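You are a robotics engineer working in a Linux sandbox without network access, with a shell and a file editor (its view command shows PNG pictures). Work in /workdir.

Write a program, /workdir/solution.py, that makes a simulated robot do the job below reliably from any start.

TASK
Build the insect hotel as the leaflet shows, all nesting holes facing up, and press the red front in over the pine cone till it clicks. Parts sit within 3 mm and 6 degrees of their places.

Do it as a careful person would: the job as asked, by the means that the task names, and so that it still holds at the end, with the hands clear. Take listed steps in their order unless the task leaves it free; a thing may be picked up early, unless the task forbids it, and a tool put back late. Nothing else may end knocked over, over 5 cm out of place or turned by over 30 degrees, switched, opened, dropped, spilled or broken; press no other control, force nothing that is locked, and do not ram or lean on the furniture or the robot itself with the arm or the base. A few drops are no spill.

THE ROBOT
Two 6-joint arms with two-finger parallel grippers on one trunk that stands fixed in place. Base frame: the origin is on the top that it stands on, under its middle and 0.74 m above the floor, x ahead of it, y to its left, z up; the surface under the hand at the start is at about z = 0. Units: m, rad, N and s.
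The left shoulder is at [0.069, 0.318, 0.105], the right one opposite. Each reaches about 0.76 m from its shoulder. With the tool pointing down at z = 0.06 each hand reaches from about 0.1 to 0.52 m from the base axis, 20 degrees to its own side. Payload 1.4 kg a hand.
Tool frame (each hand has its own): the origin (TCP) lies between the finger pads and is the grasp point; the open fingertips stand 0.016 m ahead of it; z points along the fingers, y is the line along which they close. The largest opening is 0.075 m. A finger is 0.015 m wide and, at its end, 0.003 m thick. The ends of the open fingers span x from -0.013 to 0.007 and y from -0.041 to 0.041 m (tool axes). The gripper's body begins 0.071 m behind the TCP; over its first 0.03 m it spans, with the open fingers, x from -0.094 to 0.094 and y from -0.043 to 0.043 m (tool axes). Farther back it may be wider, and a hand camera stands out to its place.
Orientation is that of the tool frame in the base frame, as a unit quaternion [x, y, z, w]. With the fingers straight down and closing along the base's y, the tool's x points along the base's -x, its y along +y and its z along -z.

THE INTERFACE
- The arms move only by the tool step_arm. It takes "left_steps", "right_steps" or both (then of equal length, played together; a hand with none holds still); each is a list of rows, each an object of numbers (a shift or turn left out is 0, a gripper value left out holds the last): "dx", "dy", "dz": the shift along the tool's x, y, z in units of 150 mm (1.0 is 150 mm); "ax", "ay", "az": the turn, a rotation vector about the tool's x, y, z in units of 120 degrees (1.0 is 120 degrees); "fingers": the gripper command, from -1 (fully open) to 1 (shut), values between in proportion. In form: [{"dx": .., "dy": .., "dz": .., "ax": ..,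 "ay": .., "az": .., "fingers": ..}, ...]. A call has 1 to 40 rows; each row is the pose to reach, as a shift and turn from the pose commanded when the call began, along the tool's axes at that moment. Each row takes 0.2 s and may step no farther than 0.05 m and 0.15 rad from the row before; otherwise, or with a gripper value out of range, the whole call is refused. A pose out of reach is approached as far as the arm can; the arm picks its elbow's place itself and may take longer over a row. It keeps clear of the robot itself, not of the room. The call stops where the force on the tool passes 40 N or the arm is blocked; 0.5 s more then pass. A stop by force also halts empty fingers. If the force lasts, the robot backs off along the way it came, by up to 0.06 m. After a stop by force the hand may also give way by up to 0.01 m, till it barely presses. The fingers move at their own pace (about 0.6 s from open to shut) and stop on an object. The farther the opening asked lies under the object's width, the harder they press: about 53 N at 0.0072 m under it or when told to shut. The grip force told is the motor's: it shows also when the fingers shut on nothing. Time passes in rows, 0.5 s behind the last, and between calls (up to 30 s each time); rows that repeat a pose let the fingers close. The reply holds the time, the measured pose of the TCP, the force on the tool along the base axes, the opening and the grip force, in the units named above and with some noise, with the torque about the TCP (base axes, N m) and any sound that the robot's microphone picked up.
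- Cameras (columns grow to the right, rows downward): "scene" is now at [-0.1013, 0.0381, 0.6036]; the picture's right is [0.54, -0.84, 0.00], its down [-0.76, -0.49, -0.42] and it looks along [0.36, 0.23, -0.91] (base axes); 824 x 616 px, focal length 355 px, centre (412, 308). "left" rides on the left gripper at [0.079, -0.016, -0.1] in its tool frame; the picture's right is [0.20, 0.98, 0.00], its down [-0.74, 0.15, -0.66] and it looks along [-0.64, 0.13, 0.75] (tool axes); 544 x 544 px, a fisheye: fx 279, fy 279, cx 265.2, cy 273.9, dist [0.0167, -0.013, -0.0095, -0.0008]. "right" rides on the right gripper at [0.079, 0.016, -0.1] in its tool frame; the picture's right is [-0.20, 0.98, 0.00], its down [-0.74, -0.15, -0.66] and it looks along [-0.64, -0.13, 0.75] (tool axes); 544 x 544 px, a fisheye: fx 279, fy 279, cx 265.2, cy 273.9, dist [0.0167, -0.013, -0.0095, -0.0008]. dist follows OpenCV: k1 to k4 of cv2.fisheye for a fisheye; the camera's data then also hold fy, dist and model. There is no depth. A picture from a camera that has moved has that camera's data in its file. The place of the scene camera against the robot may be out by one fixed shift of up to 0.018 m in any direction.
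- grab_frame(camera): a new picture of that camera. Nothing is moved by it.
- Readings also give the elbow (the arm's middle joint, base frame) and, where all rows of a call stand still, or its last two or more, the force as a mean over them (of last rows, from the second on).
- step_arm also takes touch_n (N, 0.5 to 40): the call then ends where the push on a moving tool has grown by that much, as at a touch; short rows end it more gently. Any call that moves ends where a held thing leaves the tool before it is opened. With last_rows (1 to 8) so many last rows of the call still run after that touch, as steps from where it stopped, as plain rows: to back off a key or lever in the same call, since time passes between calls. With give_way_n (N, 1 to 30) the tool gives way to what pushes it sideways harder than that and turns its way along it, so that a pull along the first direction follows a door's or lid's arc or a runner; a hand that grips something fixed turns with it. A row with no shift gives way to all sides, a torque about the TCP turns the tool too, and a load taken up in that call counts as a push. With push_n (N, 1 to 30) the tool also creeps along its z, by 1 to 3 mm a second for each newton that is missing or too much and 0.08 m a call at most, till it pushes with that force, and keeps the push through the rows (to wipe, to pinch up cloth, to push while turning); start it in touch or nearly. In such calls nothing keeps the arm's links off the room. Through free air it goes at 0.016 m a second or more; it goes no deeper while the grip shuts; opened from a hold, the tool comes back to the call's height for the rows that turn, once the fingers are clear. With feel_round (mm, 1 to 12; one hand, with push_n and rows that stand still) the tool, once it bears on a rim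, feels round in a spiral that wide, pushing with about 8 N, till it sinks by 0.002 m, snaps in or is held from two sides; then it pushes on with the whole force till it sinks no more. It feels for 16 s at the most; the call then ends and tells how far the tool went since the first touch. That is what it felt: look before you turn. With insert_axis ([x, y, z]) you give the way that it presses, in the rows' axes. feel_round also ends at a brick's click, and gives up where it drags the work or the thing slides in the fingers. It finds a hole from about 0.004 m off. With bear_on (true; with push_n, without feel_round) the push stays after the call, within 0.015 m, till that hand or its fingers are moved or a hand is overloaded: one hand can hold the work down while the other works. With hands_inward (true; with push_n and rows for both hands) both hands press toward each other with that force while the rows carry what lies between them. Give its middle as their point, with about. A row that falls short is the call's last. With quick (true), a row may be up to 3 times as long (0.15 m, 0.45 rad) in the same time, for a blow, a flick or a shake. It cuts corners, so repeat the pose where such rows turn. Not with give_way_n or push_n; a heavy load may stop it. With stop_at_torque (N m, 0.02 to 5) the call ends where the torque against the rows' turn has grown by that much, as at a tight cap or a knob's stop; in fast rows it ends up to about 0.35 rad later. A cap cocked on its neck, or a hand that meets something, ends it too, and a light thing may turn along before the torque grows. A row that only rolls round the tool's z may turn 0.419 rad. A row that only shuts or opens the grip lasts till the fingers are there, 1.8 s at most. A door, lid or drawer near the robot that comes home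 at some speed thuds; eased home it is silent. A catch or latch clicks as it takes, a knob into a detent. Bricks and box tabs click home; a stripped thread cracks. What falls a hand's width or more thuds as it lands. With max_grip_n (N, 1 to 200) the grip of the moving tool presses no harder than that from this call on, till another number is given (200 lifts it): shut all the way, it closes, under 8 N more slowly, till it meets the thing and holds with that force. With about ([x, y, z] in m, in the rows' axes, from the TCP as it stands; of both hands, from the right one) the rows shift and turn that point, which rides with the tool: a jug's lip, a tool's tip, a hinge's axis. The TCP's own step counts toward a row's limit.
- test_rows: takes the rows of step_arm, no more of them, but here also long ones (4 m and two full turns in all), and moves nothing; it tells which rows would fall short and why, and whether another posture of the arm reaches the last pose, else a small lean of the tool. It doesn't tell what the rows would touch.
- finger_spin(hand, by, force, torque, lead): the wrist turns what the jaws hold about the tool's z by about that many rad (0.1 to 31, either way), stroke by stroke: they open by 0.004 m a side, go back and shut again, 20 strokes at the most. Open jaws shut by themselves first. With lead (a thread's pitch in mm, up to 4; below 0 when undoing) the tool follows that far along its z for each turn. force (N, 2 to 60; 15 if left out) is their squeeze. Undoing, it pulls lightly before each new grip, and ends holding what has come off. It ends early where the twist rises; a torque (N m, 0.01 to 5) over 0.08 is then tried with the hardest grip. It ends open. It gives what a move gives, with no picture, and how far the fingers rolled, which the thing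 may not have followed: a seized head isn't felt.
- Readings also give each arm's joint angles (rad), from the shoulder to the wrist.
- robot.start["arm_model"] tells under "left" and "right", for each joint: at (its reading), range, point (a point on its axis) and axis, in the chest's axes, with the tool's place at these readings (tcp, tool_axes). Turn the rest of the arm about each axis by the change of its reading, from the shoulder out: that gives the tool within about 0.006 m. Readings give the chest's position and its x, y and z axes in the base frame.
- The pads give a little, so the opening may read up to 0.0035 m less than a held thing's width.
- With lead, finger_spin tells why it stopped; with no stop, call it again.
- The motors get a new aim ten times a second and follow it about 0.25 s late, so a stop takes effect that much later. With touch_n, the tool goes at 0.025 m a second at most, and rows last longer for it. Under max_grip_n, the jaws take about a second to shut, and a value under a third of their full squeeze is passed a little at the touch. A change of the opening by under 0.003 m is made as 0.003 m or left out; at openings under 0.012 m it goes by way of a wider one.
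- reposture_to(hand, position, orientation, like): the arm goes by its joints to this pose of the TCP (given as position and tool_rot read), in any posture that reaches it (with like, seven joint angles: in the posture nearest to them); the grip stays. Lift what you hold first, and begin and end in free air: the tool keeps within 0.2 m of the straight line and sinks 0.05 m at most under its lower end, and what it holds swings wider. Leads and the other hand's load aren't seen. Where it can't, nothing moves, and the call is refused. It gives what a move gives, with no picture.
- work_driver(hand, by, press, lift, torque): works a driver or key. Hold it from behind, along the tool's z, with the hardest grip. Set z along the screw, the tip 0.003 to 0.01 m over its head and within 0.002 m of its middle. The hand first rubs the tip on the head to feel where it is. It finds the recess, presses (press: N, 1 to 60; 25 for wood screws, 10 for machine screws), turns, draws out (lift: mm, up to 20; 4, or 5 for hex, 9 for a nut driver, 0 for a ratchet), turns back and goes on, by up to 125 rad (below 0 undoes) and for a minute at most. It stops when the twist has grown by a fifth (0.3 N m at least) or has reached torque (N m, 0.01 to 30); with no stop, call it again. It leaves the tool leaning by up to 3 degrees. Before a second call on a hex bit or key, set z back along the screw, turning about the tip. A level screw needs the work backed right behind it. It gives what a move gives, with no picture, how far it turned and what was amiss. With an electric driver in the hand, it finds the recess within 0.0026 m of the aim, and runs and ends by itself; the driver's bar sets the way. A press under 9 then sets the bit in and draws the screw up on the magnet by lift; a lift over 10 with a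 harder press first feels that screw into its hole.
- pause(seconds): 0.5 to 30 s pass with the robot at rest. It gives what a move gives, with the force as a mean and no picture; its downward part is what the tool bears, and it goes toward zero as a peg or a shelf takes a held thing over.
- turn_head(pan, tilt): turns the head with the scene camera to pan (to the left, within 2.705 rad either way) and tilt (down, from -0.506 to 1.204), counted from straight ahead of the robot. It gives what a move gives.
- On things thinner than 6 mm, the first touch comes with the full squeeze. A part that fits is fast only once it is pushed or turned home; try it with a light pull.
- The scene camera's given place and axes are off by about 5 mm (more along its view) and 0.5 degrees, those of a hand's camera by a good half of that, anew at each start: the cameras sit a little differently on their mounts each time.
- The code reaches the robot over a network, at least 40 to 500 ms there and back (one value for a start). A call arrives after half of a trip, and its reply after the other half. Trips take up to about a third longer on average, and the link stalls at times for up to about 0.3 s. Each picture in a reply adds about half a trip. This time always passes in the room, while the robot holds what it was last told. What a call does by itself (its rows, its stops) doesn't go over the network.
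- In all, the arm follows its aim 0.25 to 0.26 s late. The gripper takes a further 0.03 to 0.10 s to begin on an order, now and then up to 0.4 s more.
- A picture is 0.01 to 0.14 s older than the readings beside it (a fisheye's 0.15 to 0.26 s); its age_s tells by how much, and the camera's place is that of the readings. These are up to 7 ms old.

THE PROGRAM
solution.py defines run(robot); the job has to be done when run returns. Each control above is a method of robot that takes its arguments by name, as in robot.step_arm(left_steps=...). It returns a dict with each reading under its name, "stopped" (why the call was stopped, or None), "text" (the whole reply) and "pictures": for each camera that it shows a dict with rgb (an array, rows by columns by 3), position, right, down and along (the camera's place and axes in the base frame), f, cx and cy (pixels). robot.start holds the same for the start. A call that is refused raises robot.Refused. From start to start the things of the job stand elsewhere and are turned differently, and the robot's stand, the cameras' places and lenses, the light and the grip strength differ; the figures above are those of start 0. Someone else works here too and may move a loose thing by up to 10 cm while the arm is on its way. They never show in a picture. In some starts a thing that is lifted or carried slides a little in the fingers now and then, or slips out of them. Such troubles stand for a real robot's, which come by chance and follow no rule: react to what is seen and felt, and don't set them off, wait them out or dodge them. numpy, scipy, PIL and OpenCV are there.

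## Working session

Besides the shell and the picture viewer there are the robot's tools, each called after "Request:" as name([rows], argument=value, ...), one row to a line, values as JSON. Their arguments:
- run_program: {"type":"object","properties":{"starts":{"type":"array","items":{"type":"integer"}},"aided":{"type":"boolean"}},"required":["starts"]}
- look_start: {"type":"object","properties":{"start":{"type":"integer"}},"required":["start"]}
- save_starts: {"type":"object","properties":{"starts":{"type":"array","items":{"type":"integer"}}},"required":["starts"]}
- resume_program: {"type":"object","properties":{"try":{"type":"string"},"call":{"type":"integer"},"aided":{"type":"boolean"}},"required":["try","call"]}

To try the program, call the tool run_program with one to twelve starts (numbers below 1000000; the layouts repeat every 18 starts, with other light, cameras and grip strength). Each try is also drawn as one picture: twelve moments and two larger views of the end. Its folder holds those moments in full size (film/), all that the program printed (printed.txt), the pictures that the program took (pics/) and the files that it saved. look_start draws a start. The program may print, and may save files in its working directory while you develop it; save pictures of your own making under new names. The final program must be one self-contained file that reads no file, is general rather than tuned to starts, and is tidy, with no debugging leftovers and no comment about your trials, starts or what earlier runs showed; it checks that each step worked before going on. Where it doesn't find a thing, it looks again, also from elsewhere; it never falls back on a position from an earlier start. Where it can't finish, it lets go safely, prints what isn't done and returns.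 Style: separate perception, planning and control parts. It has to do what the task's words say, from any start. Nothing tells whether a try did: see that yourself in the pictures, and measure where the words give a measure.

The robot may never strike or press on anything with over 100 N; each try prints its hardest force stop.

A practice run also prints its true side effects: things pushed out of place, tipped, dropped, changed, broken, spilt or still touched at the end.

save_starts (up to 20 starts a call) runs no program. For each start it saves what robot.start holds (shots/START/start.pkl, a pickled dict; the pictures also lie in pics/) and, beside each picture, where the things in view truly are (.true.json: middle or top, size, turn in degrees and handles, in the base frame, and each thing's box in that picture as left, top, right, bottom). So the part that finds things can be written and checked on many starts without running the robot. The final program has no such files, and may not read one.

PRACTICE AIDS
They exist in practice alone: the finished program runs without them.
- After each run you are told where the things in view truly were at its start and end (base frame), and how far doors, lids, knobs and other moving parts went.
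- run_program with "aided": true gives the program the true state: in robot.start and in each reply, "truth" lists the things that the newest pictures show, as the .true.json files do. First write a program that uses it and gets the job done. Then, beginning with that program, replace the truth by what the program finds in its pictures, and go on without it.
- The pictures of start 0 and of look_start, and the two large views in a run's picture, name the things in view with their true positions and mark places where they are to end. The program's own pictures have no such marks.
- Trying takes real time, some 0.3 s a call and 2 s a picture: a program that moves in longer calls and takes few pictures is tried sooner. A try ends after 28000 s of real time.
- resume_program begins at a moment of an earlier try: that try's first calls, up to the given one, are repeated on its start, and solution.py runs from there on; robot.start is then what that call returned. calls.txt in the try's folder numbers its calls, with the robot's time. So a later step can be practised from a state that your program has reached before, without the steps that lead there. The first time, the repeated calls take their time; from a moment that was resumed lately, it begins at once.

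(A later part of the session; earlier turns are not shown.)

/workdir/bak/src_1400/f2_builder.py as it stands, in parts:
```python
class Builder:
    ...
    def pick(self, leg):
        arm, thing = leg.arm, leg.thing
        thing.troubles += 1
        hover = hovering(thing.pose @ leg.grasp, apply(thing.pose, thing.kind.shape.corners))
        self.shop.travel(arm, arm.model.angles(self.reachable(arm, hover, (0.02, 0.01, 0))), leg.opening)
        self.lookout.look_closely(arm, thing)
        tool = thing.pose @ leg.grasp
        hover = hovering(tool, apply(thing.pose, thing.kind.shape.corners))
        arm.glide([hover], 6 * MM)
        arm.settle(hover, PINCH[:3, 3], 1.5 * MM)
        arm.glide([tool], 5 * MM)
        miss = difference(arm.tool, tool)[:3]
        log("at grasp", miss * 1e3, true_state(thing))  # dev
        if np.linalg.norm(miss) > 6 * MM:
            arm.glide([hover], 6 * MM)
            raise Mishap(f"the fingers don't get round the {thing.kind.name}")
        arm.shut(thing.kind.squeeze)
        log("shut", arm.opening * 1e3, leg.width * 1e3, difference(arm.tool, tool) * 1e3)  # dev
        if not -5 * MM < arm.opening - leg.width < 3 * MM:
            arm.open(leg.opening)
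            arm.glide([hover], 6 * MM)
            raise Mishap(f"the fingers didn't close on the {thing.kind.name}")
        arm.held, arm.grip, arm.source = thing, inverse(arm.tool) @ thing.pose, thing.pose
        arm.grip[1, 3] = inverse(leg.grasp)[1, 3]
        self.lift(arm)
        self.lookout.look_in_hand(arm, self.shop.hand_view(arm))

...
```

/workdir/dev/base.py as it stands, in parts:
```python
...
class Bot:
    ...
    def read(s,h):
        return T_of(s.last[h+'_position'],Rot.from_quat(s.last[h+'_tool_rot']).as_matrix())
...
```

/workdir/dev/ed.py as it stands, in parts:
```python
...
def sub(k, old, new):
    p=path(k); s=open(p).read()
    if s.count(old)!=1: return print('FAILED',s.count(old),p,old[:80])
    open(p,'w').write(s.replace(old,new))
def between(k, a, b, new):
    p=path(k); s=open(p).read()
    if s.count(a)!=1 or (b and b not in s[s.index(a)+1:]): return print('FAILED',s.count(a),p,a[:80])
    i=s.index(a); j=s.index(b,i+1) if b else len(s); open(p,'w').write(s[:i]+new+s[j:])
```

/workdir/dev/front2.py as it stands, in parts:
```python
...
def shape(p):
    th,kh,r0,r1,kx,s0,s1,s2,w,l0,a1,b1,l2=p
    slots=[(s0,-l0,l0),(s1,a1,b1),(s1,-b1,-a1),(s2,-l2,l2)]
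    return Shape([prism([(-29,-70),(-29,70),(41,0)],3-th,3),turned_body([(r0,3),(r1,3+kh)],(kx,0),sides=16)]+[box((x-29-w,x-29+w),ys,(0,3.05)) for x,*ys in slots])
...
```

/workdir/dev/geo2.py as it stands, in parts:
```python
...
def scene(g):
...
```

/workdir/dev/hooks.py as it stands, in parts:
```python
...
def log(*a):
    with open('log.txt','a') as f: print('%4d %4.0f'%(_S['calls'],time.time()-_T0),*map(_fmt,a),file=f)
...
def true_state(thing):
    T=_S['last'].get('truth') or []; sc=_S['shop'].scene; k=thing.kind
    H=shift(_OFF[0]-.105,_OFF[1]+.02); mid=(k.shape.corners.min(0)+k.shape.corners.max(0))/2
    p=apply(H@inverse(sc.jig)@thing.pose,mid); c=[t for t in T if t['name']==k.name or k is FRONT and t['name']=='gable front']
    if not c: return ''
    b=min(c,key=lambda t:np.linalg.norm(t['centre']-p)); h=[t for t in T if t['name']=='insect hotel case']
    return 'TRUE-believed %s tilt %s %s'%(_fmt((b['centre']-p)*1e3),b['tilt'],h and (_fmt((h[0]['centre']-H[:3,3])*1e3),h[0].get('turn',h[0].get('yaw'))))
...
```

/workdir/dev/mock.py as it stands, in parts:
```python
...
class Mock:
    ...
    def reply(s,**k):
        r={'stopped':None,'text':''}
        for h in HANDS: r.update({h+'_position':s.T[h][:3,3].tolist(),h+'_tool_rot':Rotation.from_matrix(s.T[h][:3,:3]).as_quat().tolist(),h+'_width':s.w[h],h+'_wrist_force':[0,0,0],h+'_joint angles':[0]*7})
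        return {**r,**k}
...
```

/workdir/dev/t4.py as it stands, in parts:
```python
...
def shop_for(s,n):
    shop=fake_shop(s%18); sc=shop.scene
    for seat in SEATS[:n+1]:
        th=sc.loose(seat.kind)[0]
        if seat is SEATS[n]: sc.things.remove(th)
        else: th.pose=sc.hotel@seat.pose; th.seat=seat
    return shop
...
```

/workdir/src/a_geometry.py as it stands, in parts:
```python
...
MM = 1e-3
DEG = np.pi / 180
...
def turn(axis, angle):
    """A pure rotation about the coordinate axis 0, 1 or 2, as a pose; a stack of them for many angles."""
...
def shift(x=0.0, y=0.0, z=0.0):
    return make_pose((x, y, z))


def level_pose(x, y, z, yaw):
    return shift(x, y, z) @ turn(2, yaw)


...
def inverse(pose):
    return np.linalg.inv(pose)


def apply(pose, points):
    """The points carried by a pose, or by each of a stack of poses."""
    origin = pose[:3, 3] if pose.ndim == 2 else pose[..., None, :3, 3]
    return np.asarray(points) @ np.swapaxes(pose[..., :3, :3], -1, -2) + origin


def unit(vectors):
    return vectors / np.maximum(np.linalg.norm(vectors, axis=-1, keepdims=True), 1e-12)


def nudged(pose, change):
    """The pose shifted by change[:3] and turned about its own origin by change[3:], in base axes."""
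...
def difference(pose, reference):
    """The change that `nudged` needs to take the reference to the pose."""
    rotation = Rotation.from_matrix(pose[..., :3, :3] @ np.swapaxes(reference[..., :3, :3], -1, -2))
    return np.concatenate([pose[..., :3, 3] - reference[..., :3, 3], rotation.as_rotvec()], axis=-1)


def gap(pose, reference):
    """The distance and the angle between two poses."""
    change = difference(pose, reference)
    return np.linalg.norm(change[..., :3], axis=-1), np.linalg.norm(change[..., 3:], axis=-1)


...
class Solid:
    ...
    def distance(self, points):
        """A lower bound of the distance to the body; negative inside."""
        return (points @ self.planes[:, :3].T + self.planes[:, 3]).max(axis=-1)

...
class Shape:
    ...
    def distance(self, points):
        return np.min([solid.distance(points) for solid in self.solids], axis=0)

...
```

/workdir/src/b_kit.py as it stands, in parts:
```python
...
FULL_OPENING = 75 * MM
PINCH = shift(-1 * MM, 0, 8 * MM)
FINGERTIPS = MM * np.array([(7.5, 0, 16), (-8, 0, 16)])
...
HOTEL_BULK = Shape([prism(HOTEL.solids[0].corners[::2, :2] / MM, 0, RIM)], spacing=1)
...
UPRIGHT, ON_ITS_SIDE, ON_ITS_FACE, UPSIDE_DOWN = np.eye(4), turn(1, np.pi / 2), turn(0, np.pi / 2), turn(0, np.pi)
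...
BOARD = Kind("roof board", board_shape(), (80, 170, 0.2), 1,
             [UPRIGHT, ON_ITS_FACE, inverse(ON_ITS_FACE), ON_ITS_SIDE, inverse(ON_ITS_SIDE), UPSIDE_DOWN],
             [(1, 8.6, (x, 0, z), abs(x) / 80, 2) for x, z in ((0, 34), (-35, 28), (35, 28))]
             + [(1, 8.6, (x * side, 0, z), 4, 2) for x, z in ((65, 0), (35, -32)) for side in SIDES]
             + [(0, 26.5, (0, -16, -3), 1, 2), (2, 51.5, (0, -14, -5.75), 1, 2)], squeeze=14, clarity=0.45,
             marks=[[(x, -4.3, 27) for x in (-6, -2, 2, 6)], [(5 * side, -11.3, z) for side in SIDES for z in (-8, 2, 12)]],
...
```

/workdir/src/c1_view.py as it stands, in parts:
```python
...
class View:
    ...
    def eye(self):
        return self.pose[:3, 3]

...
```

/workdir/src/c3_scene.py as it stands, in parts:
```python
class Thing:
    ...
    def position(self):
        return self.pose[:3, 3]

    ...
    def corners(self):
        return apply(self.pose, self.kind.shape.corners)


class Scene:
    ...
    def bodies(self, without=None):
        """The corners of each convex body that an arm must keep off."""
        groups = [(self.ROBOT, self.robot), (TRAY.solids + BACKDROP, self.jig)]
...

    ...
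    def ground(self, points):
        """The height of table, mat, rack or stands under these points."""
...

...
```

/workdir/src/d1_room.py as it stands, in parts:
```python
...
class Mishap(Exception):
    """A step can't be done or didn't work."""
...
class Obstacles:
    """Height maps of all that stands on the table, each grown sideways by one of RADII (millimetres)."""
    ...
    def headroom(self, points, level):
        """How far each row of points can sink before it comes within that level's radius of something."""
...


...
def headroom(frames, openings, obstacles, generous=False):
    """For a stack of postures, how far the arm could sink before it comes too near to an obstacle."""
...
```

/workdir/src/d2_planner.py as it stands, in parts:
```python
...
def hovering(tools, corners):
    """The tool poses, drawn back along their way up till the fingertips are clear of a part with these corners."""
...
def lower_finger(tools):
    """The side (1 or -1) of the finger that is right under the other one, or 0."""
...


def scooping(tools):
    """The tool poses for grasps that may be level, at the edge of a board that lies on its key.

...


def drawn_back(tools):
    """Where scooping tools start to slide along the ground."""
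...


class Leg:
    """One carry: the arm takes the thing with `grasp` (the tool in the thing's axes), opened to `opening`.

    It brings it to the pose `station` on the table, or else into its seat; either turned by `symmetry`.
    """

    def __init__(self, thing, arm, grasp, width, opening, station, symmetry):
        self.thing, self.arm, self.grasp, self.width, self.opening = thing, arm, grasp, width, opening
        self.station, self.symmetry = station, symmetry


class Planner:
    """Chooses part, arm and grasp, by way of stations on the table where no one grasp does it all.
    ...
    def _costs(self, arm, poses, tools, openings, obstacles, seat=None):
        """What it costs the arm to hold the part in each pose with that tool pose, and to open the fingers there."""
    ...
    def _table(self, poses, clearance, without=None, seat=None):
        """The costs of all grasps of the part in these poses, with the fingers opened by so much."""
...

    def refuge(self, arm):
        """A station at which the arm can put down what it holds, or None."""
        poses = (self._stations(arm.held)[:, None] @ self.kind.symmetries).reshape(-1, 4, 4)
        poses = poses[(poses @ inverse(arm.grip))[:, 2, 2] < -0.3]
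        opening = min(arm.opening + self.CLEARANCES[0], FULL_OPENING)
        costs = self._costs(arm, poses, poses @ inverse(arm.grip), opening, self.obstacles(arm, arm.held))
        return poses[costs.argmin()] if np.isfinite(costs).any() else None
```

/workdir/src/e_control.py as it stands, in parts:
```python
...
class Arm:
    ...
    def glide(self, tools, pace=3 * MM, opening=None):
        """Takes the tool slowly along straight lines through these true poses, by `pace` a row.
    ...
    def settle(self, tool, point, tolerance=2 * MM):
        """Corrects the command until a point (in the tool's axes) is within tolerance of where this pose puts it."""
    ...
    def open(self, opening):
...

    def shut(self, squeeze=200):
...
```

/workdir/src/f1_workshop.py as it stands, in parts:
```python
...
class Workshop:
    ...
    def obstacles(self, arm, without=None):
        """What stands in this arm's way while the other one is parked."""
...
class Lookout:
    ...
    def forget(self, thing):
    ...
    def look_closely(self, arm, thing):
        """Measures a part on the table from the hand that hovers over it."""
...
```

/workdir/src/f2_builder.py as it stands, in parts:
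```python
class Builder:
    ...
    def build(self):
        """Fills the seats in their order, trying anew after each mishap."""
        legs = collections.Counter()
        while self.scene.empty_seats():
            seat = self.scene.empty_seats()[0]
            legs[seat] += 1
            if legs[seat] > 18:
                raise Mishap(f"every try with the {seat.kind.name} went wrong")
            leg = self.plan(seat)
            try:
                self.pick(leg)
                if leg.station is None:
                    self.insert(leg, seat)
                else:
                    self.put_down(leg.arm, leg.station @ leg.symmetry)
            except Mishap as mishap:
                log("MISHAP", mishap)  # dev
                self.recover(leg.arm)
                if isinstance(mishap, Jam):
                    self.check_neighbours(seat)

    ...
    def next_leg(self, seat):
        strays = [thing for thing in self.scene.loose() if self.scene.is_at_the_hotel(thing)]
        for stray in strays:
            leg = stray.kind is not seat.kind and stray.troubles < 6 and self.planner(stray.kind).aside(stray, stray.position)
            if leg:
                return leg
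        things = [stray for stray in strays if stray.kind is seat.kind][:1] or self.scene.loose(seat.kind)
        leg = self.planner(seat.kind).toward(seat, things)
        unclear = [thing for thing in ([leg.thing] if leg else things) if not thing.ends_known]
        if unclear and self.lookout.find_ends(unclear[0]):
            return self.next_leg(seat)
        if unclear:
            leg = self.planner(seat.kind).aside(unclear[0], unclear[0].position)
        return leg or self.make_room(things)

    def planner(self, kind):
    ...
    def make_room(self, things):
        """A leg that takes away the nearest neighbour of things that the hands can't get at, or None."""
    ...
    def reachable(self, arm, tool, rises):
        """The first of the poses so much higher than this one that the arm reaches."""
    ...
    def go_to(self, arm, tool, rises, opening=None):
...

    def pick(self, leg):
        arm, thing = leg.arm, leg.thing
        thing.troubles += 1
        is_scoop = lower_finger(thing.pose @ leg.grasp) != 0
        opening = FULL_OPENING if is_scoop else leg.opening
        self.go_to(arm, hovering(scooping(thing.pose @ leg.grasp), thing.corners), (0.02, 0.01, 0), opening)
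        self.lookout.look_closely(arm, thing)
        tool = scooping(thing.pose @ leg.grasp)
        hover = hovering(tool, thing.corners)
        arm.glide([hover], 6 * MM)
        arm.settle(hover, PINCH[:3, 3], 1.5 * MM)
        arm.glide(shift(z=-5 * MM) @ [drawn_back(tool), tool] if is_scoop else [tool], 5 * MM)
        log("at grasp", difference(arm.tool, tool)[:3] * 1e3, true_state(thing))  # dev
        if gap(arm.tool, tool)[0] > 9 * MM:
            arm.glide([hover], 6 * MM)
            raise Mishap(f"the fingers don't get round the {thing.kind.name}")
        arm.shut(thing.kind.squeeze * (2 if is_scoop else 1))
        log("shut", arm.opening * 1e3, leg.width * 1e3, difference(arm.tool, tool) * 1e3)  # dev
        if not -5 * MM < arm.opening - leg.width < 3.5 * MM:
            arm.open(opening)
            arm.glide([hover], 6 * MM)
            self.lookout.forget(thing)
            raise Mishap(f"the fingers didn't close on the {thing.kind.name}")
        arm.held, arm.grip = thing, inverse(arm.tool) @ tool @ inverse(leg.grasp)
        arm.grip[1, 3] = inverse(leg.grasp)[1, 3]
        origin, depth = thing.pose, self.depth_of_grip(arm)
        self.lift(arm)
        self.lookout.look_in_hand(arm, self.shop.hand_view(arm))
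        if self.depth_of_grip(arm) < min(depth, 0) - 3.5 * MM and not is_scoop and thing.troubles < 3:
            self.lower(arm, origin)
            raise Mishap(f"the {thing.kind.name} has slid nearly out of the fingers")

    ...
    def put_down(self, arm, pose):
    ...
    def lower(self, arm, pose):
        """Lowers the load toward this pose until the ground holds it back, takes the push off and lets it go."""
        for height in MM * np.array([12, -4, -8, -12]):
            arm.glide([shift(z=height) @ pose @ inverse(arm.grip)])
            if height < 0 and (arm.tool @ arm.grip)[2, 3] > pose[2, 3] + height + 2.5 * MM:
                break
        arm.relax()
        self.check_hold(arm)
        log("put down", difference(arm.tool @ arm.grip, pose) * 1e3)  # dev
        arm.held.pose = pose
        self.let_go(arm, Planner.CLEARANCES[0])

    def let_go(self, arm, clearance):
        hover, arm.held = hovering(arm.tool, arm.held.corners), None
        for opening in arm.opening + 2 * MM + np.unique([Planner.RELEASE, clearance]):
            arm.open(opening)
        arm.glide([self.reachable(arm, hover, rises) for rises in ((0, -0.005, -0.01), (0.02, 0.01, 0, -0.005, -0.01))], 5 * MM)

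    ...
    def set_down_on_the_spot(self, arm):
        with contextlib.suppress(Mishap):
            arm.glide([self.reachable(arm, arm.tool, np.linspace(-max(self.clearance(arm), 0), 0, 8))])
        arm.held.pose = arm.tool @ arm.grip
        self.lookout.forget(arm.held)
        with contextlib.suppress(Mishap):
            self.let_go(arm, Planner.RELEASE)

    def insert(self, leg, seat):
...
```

```bash
cd /workdir; cat > dev/t11.py <<'EOF'
import sys
sys.argv=['x','none']
exec(open('/workdir/dev/t4.py').read())
def keydown(sc,x,y,yaw):
    pose=level_pose(x,y,0,yaw)@ON_ITS_FACE
    pose[2,3]=max(sc.ground(apply(pose,BOARD.shape.points)).max()+.0043,sc.ground(apply(pose,BOARD.shape.solids[1].corners)).max()+.0113); return pose
if __name__=='x' and os.environ.get('M'):
  for s in (5,1,6):
    shop=shop_for(s,18); sc=shop.scene; PL=Planner(sc,shop.arms,shop.obstacles,BOARD); print('layout',s,sc.jig[:2,3])
    ob={a:shop.obstacles(a) for a in shop.arms}; PL.obstacles=lambda a,w:ob[a]
    ys=np.arange(.5,-.56,-.05); print('     ',' '.join('%3d'%round(y*100) for y in ys))
    for x in np.arange(.5,.09,-.04):
        row=[]
        for y in ys:
            if HOTEL_BULK.distance(apply(inverse(sc.hotel),[x,y,.03]))<.06: row.append('  H'); continue
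            T=PL._table(np.array([keydown(sc,x,y,a*DEG) for a in range(0,360,30)]),18*MM,True)
            row.append('%3d'%np.isfinite(T).any(axis=(0,2,3)).sum())
        print('%5.2f'%x,' '.join(row),flush=True)
EOF
M=1 timeout 560 python dev/t11.py
```

```text
layout 5 [0.3  0.02]
       50  45  40  35  30  25  20  15  10   5   0  -5 -10 -15 -20 -25 -30 -35 -40 -45 -50 -55
 0.50  12  12  11  12  12  12  10   8   4   H   H   0   2   5   5   6   9  10  12  12  12  12
 0.46  12  12  12  12  12  12  11   9   8   H   H   H   6  10  11  12  10  10  12  12  12  12
 0.42  12  12  12  12  10  12  12  12   H   H   H   H   5  10  10  10   8  12  12  12  12  12
 0.38  12  10  12   9   5   8  10   H   H   H   H   H   H  11  12  12  11  12  12  12  12  12
 0.34  12   9  11  10   7   8   9   H   H   H   H   H   H  10  12  12  10  12  12  10  12  12
 0.30  12  10  12  12   8  10  10   H   H   H   H   H   H  10  10  12  10  12  12  10  12  12
 0.26  12  10  10   8   6   3   7   H   H   H   H   H   H  10   8   4  10  10  10  11  12  12
 0.22   8   7   8   5   4   0   2   H   H   H   H   H   H   6   6   6   9   7   6   8  10  10
 0.18   6   6   1   2   9   2   4   H   H   H   H   H   H   1   4   7   7   4   2   6   8  11
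 0.14   6   2   1   0   2   3   2   0   2   1   2   4   1   0   2   6   3   0   1   4  10  12
 0.10   8   1   0   0   0   3   0   0   2   4   4   2   4   0   0   6   0   0   0   2  10  12
layout 1 [0.3  0.22]
       50  45  40  35  30  25  20  15  10   5   0  -5 -10 -15 -20 -25 -30 -35 -40 -45 -50 -55
 0.50  12  12  10   8   4   H   H   0   2   6   6   6  10  10  12  12  12  12  12  12  12  12
 0.46  12  11  10   8   6   H   H   H   6  10  11  12  10  11  12  11  12  12  12  12  12  12
 0.42  10   8  10   8   H   H   H   H   5  10  11  11  10  12  12  12  11  12  12  12  12  12
 0.38   2   2   4   H   H   H   H   H   H  11  11  12  12  12  12  12  11  12  12  12  12  12
 0.34   7   6   6   H   H   H   H   H   H  12  12  12  12  12  12  12   9  12  12  10  12  12
 0.30  12  10   6   H   H   H   H   H   H  12  12  12  12  12  12  12   9  12  12  10  12  12
 0.26  12  10   6   H   H   H   H   H   H  12  10  12  12  12  12   7   6  12  10  12  12  12
 0.22   9   6   2   H   H   H   H   H   H  10  11  10  12  12  11   6   8   9  12  12  12  10
 0.18   6   2   1   H   H   H   H   H   H  11   8   9   9  10  10   7   6   9   6  10   8  11
 0.14   6   2   1   0   0   4   6   4   6   4   4   5   5   6   6   8   5   5   5   8  10  12
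 0.10   6   1   0   0   0   2   3   1   2   5   5   5   4   1   5   6   3   0   0   2  10  12
layout 6 [ 0.3  -0.18]
       50  45  40  35  30  25  20  15  10   5   0  -5 -10 -15 -20 -25 -30 -35 -40 -45 -50 -55
 0.50  12  12  12  12  12  12  11  12  12  12  10   8   4   H   H   0   2   3   3   5   8   6
 0.46  12  12  12  12  12  12  12  12  12  12  12  10   8   H   H   H   4   9  11  12   9  10
 0.42  12  12  12  12  10  12  12  12  12  12  12  12   H   H   H   H   3   8   8   9   8  11
 0.38  12  12  12  12  10  10  12  12  10  11  11   H   H   H   H   H   H  11  10  10  11  12
 0.34  12  10  12  12   8  12  12  12  10  11  10   H   H   H   H   H   H  10  10  10  12  12
 0.30  12  10  12  11   6  12  12  12  12  12  12   H   H   H   H   H   H  10   6  10  12  12
 0.26  12  12  10  10   4   7  10  12  12  12  12   H   H   H   H   H   H   4   6  10  12  12
 0.22  12  12  12   5   2   8  12  12  11   9  10   H   H   H   H   H   H   1   2   6  11  10
 0.18   8  10   6   5   3   7  10   7   7   8   6   H   H   H   H   H   H   0   1   4   8  10
 0.14  10   8   5   0   0   8   6   3   6   1   1   2   4   4   2   2   0   0   1   2   7  10
 0.10  10   2   0   0   0   6   5   1   4   5   5   5   2   0   0   2   0   0   0   1   8   8
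```

```bash
cd /workdir
python - <<'EOF'
exec(open('/workdir/dev/ed.py').read())
sub('d2','''    It brings it to the pose `station` on the table, or else into its seat; either turned by `symmetry`.
    """
''','''    It brings it to the pose `station` on the table, or else into its seat; either turned by `symmetry`.
    With a `width` of zero, the shut fingers only shove it there.
    """
''')
sub('d2','''    def refuge(self, arm):''','''    def shove(self, thing):
        """For a flat part that no hand can take, a leg that shoves it to where one is likely to, or None."""
        obstacles, points = Obstacles(self.scene.bodies(thing)), apply(thing.pose, self.kind.shape.points)
        ground, best, least = self.scene.ground(thing.position[None])[0], None, np.inf
        axes = [unit(side * axis * [1, 1, 0]) for axis in thing.pose[:3, :3].T for side in SIDES if abs(axis[2]) < 0.5]
        for normal, offset, length in itertools.product(axes, (-0.025, 0, 0.025), (0.05, 0.1, 0.15)):
            behind = ((points - thing.position) @ normal).min() - 12 * MM
            start = thing.position + behind * normal + offset * np.cross([0, 0, 1], normal)
            moves = np.outer(np.linspace(0, length, 16), unit(thing.position - start))
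            if obstacles.headroom(points + moves[4:, None], 0).min() < -4 * MM:
                continue
            goal = shift(*moves[-1, :2], self.scene.ground(thing.position + moves[-1:])[0] - ground) @ thing.pose
            doubts = nudged(goal, [[0, 0, 0, 0, 0, yaw] for yaw in (-0.2, 0, 0.2)])
            onward = np.minimum(self._table(doubts, self.CLEARANCES[0], thing).min(axis=(0, 2, 3)), 12).mean() + 5 * length
            tools = flanking(np.append(start[:2], ground + 4 * MM), normal)
            for arm in self.arms if onward < least else ():
                room = self.obstacles(arm, thing)
                costs = onward + np.max([self._costs(arm, thing.pose[None], shift(*move) @ tools, 0.0, room)
                                         for move in moves[::3]], axis=0)
                if costs.min() < least:
                    least, grasp = costs.min(), inverse(thing.pose) @ tools[costs.argmin()]
                    best = Leg(thing, arm, grasp, 0.0, 0.0, goal, np.eye(4))
        log("shove", least)  # dev
        return best

    def refuge(self, arm):''')
sub('d2','''class Leg:''','''def flanking(point, normal):
    """Tool poses that have the tips of the shut fingers at this point and a flank of them facing along the level normal."""
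    yaw = np.arctan2(normal[1], normal[0])
    tools = np.array([turn(2, yaw + side * np.pi / 2) @ turn(1, np.pi + pitch * DEG)
                      for side in SIDES for pitch in range(-40, 50, 10)])
    tips = apply(tools, FINGERTIPS)
    tools[:, :3, 3] = point - np.column_stack([tips[..., :2].mean(axis=1), tips[..., 2].min(axis=1)])
    return tools


class Leg:''')
sub('f2','''                self.pick(leg)
                if leg.station is None:
                    self.insert(leg, seat)
                else:
                    self.put_down(leg.arm, leg.station @ leg.symmetry)
''','''                if leg.station is None:
                    self.pick(leg)
                    self.insert(leg, seat)
                elif leg.width:
                    self.pick(leg)
                    self.put_down(leg.arm, leg.station @ leg.symmetry)
                else:
                    self.shove(leg)
''')
sub('f2','''        return leg or self.make_room(things)
''','''        leg = leg or self.make_room(things)
        if not leg and np.ptp(things[0].corners[:, 2]) < 45 * MM and not seat.kind.round:
            leg = self.planner(seat.kind).shove(things[0])
        return leg
''')
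between('f2','    def pick(self, leg):','        arm.shut(thing.kind.squeeze * (2','''    def approach(self, leg):
        """Measures the part from above and brings the fingers to it. Returns their pose there, and that above."""
        arm, thing = leg.arm, leg.thing
        thing.troubles += 1
        self.go_to(arm, hovering(scooping(thing.pose @ leg.grasp), thing.corners), (0.02, 0.01, 0), leg.opening)
        self.lookout.look_closely(arm, thing)
        tool = scooping(thing.pose @ leg.grasp)
        hover = hovering(tool, thing.corners)
        arm.glide([hover], 6 * MM)
        arm.settle(hover, PINCH[:3, 3], 1.5 * MM)
        arm.glide(shift(z=-5 * MM) @ [drawn_back(tool), tool] if leg.is_scoop else [tool], 5 * MM)
        log("at grasp", difference(arm.tool, tool)[:3] * 1e3, true_state(thing))  # dev
        if gap(arm.tool, tool)[0] > 9 * MM:
            arm.glide([hover], 6 * MM)
            raise Mishap(f"the fingers don't get down to the {thing.kind.name}")
        return tool, hover

    def shove(self, leg):
        """Pushes the part toward its station as long as it gives way. Where it has got to must then be seen."""
        arm, thing = leg.arm, leg.thing
        start, hover = self.approach(leg)
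        way = (leg.station[:3, 3] - thing.position) * [1, 1, 0]
        for share in (0.25, 0.5, 0.75, 1):
            arm.glide([shift(*share * way) @ start], 4 * MM)
            moved = (arm.tool - start)[:3, 3] * [1, 1, 0]
            log("  shoved", moved * 1e3, share * way * 1e3, arm.reply[arm.hand + "_wrist_force"])  # dev
            if np.linalg.norm(moved - share * way) > 15 * MM:
                break
        thing.pose = shift(*moved) @ thing.pose
        self.lookout.forget(thing)
        back = shift(*moved - 8 * MM * unit(way))
        arm.glide([back @ start, self.reachable(arm, back @ hover, (0.02, 0.01, 0))], 6 * MM)

    def pick(self, leg):
        arm, thing = leg.arm, leg.thing
        tool, hover = self.approach(leg)
''')
sub('f2','arm.shut(thing.kind.squeeze * (2 if is_scoop else 1))','arm.shut(thing.kind.squeeze * (2 if leg.is_scoop else 1))')
sub('f2','''            arm.open(opening)
            arm.glide([hover], 6 * MM)''','''            arm.open(leg.opening)
            arm.glide([hover], 6 * MM)''')
sub('f2','and not is_scoop and','and not leg.is_scoop and')
sub('d2','''        self.thing, self.arm, self.grasp, self.width, self.opening = thing, arm, grasp, width, opening
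        self.station, self.symmetry = station, symmetry
''','''        self.thing, self.arm, self.grasp, self.width = thing, arm, grasp, width
        self.is_scoop = lower_finger(thing.pose @ grasp) != 0
        self.opening = FULL_OPENING if self.is_scoop else opening
        self.station, self.symmetry = station, symmetry
''')
sub('f2','''        self.let_go(arm, Planner.CLEARANCES[0])

    def let_go(self, arm, clearance):
        hover, arm.held = hovering(arm.tool, arm.held.corners), None
        for opening in arm.opening + 2 * MM + np.unique([Planner.RELEASE, clearance]):
            arm.open(opening)
''','''        self.let_go(arm)

    def let_go(self, arm):
        """Opens the fingers just a little, so that they keep the part from toppling, and draws them off."""
        hover, arm.held = hovering(arm.tool, arm.held.corners), None
        arm.open(arm.opening + 2 * MM + Planner.RELEASE)
''')
EOF
sed -i 's/self.let_go(arm, Planner.RELEASE)/self.let_go(arm)/' src/f2_builder.py; grep -n "let_go" src/*.py; sed -n '/def approach/,/def depth_of_grip/p' src/f2_builder.py | tail -28; cat dev/ed.py; grep -n "def shift" -A6 src/a_geometry.py; grep -n "def apply" -A6 src/a_geometry.py
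```

```text
src/f2_builder.py:189:        self.let_go(arm)
src/f2_builder.py:191:    def let_go(self, arm):
src/f2_builder.py:222:            self.let_go(arm)
src/f2_builder.py:242:            self.let_go(arm)
            log("  shoved", moved * 1e3, share * way * 1e3, arm.reply[arm.hand + "_wrist_force"])  # dev
            if np.linalg.norm(moved - share * way) > 15 * MM:
                break
        thing.pose = shift(*moved) @ thing.pose
        self.lookout.forget(thing)
        back = shift(*moved - 8 * MM * unit(way))
        arm.glide([back @ start, self.reachable(arm, back @ hover, (0.02, 0.01, 0))], 6 * MM)

    def pick(self, leg):
        arm, thing = leg.arm, leg.thing
        tool, hover = self.approach(leg)
        arm.shut(thing.kind.squeeze * (2 if leg.is_scoop else 1))
        log("shut", arm.opening * 1e3, leg.width * 1e3, difference(arm.tool, tool) * 1e3)  # dev
        if not -5 * MM < arm.opening - leg.width < 3.5 * MM:
            arm.open(leg.opening)
            arm.glide([hover], 6 * MM)
            self.lookout.forget(thing)
            raise Mishap(f"the fingers didn't close on the {thing.kind.name}")
        arm.held, arm.grip = thing, inverse(arm.tool) @ tool @ inverse(leg.grasp)
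        arm.grip[1, 3] = inverse(leg.grasp)[1, 3]
        origin, depth = thing.pose, self.depth_of_grip(arm)
        self.lift(arm)
        self.lookout.look_in_hand(arm, self.shop.hand_view(arm))
        if self.depth_of_grip(arm) < min(depth, 0) - 3.5 * MM and not leg.is_scoop and thing.troubles < 3:
            self.lower(arm, origin)
            raise Mishap(f"the {thing.kind.name} has slid nearly out of the fingers")

    def depth_of_grip(self, arm):
import glob
def path(k): return k if '/' in k else glob.glob('/workdir/src/%s_*.py'%k.rstrip('_'))[0]
def sub(k, old, new):
    p=path(k); s=open(p).read()
    if s.count(old)!=1: return print('FAILED',s.count(old),p,old[:80])
    open(p,'w').write(s.replace(old,new))
def between(k, a, b, new):
    p=path(k); s=open(p).read()
    if s.count(a)!=1 or (b and b not in s[s.index(a)+1:]): return print('FAILED',s.count(a),p,a[:80])
    i=s.index(a); j=s.index(b,i+1) if b else len(s); open(p,'w').write(s[:i]+new+s[j:])
47:def shift(x=0.0, y=0.0, z=0.0):
48-    return make_pose((x, y, z))
49-
50-
51-def level_pose(x, y, z, yaw):
52-    return shift(x, y, z) @ turn(2, yaw)
53-
63:def apply(pose, points):
64-    """The points carried by a pose, or by each of a stack of poses."""
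65-    origin = pose[:3, 3] if pose.ndim == 2 else pose[..., None, :3, 3]
66-    return np.asarray(points) @ np.swapaxes(pose[..., :3, :3], -1, -2) + origin
67-
68-
69-def unit(vectors):
```

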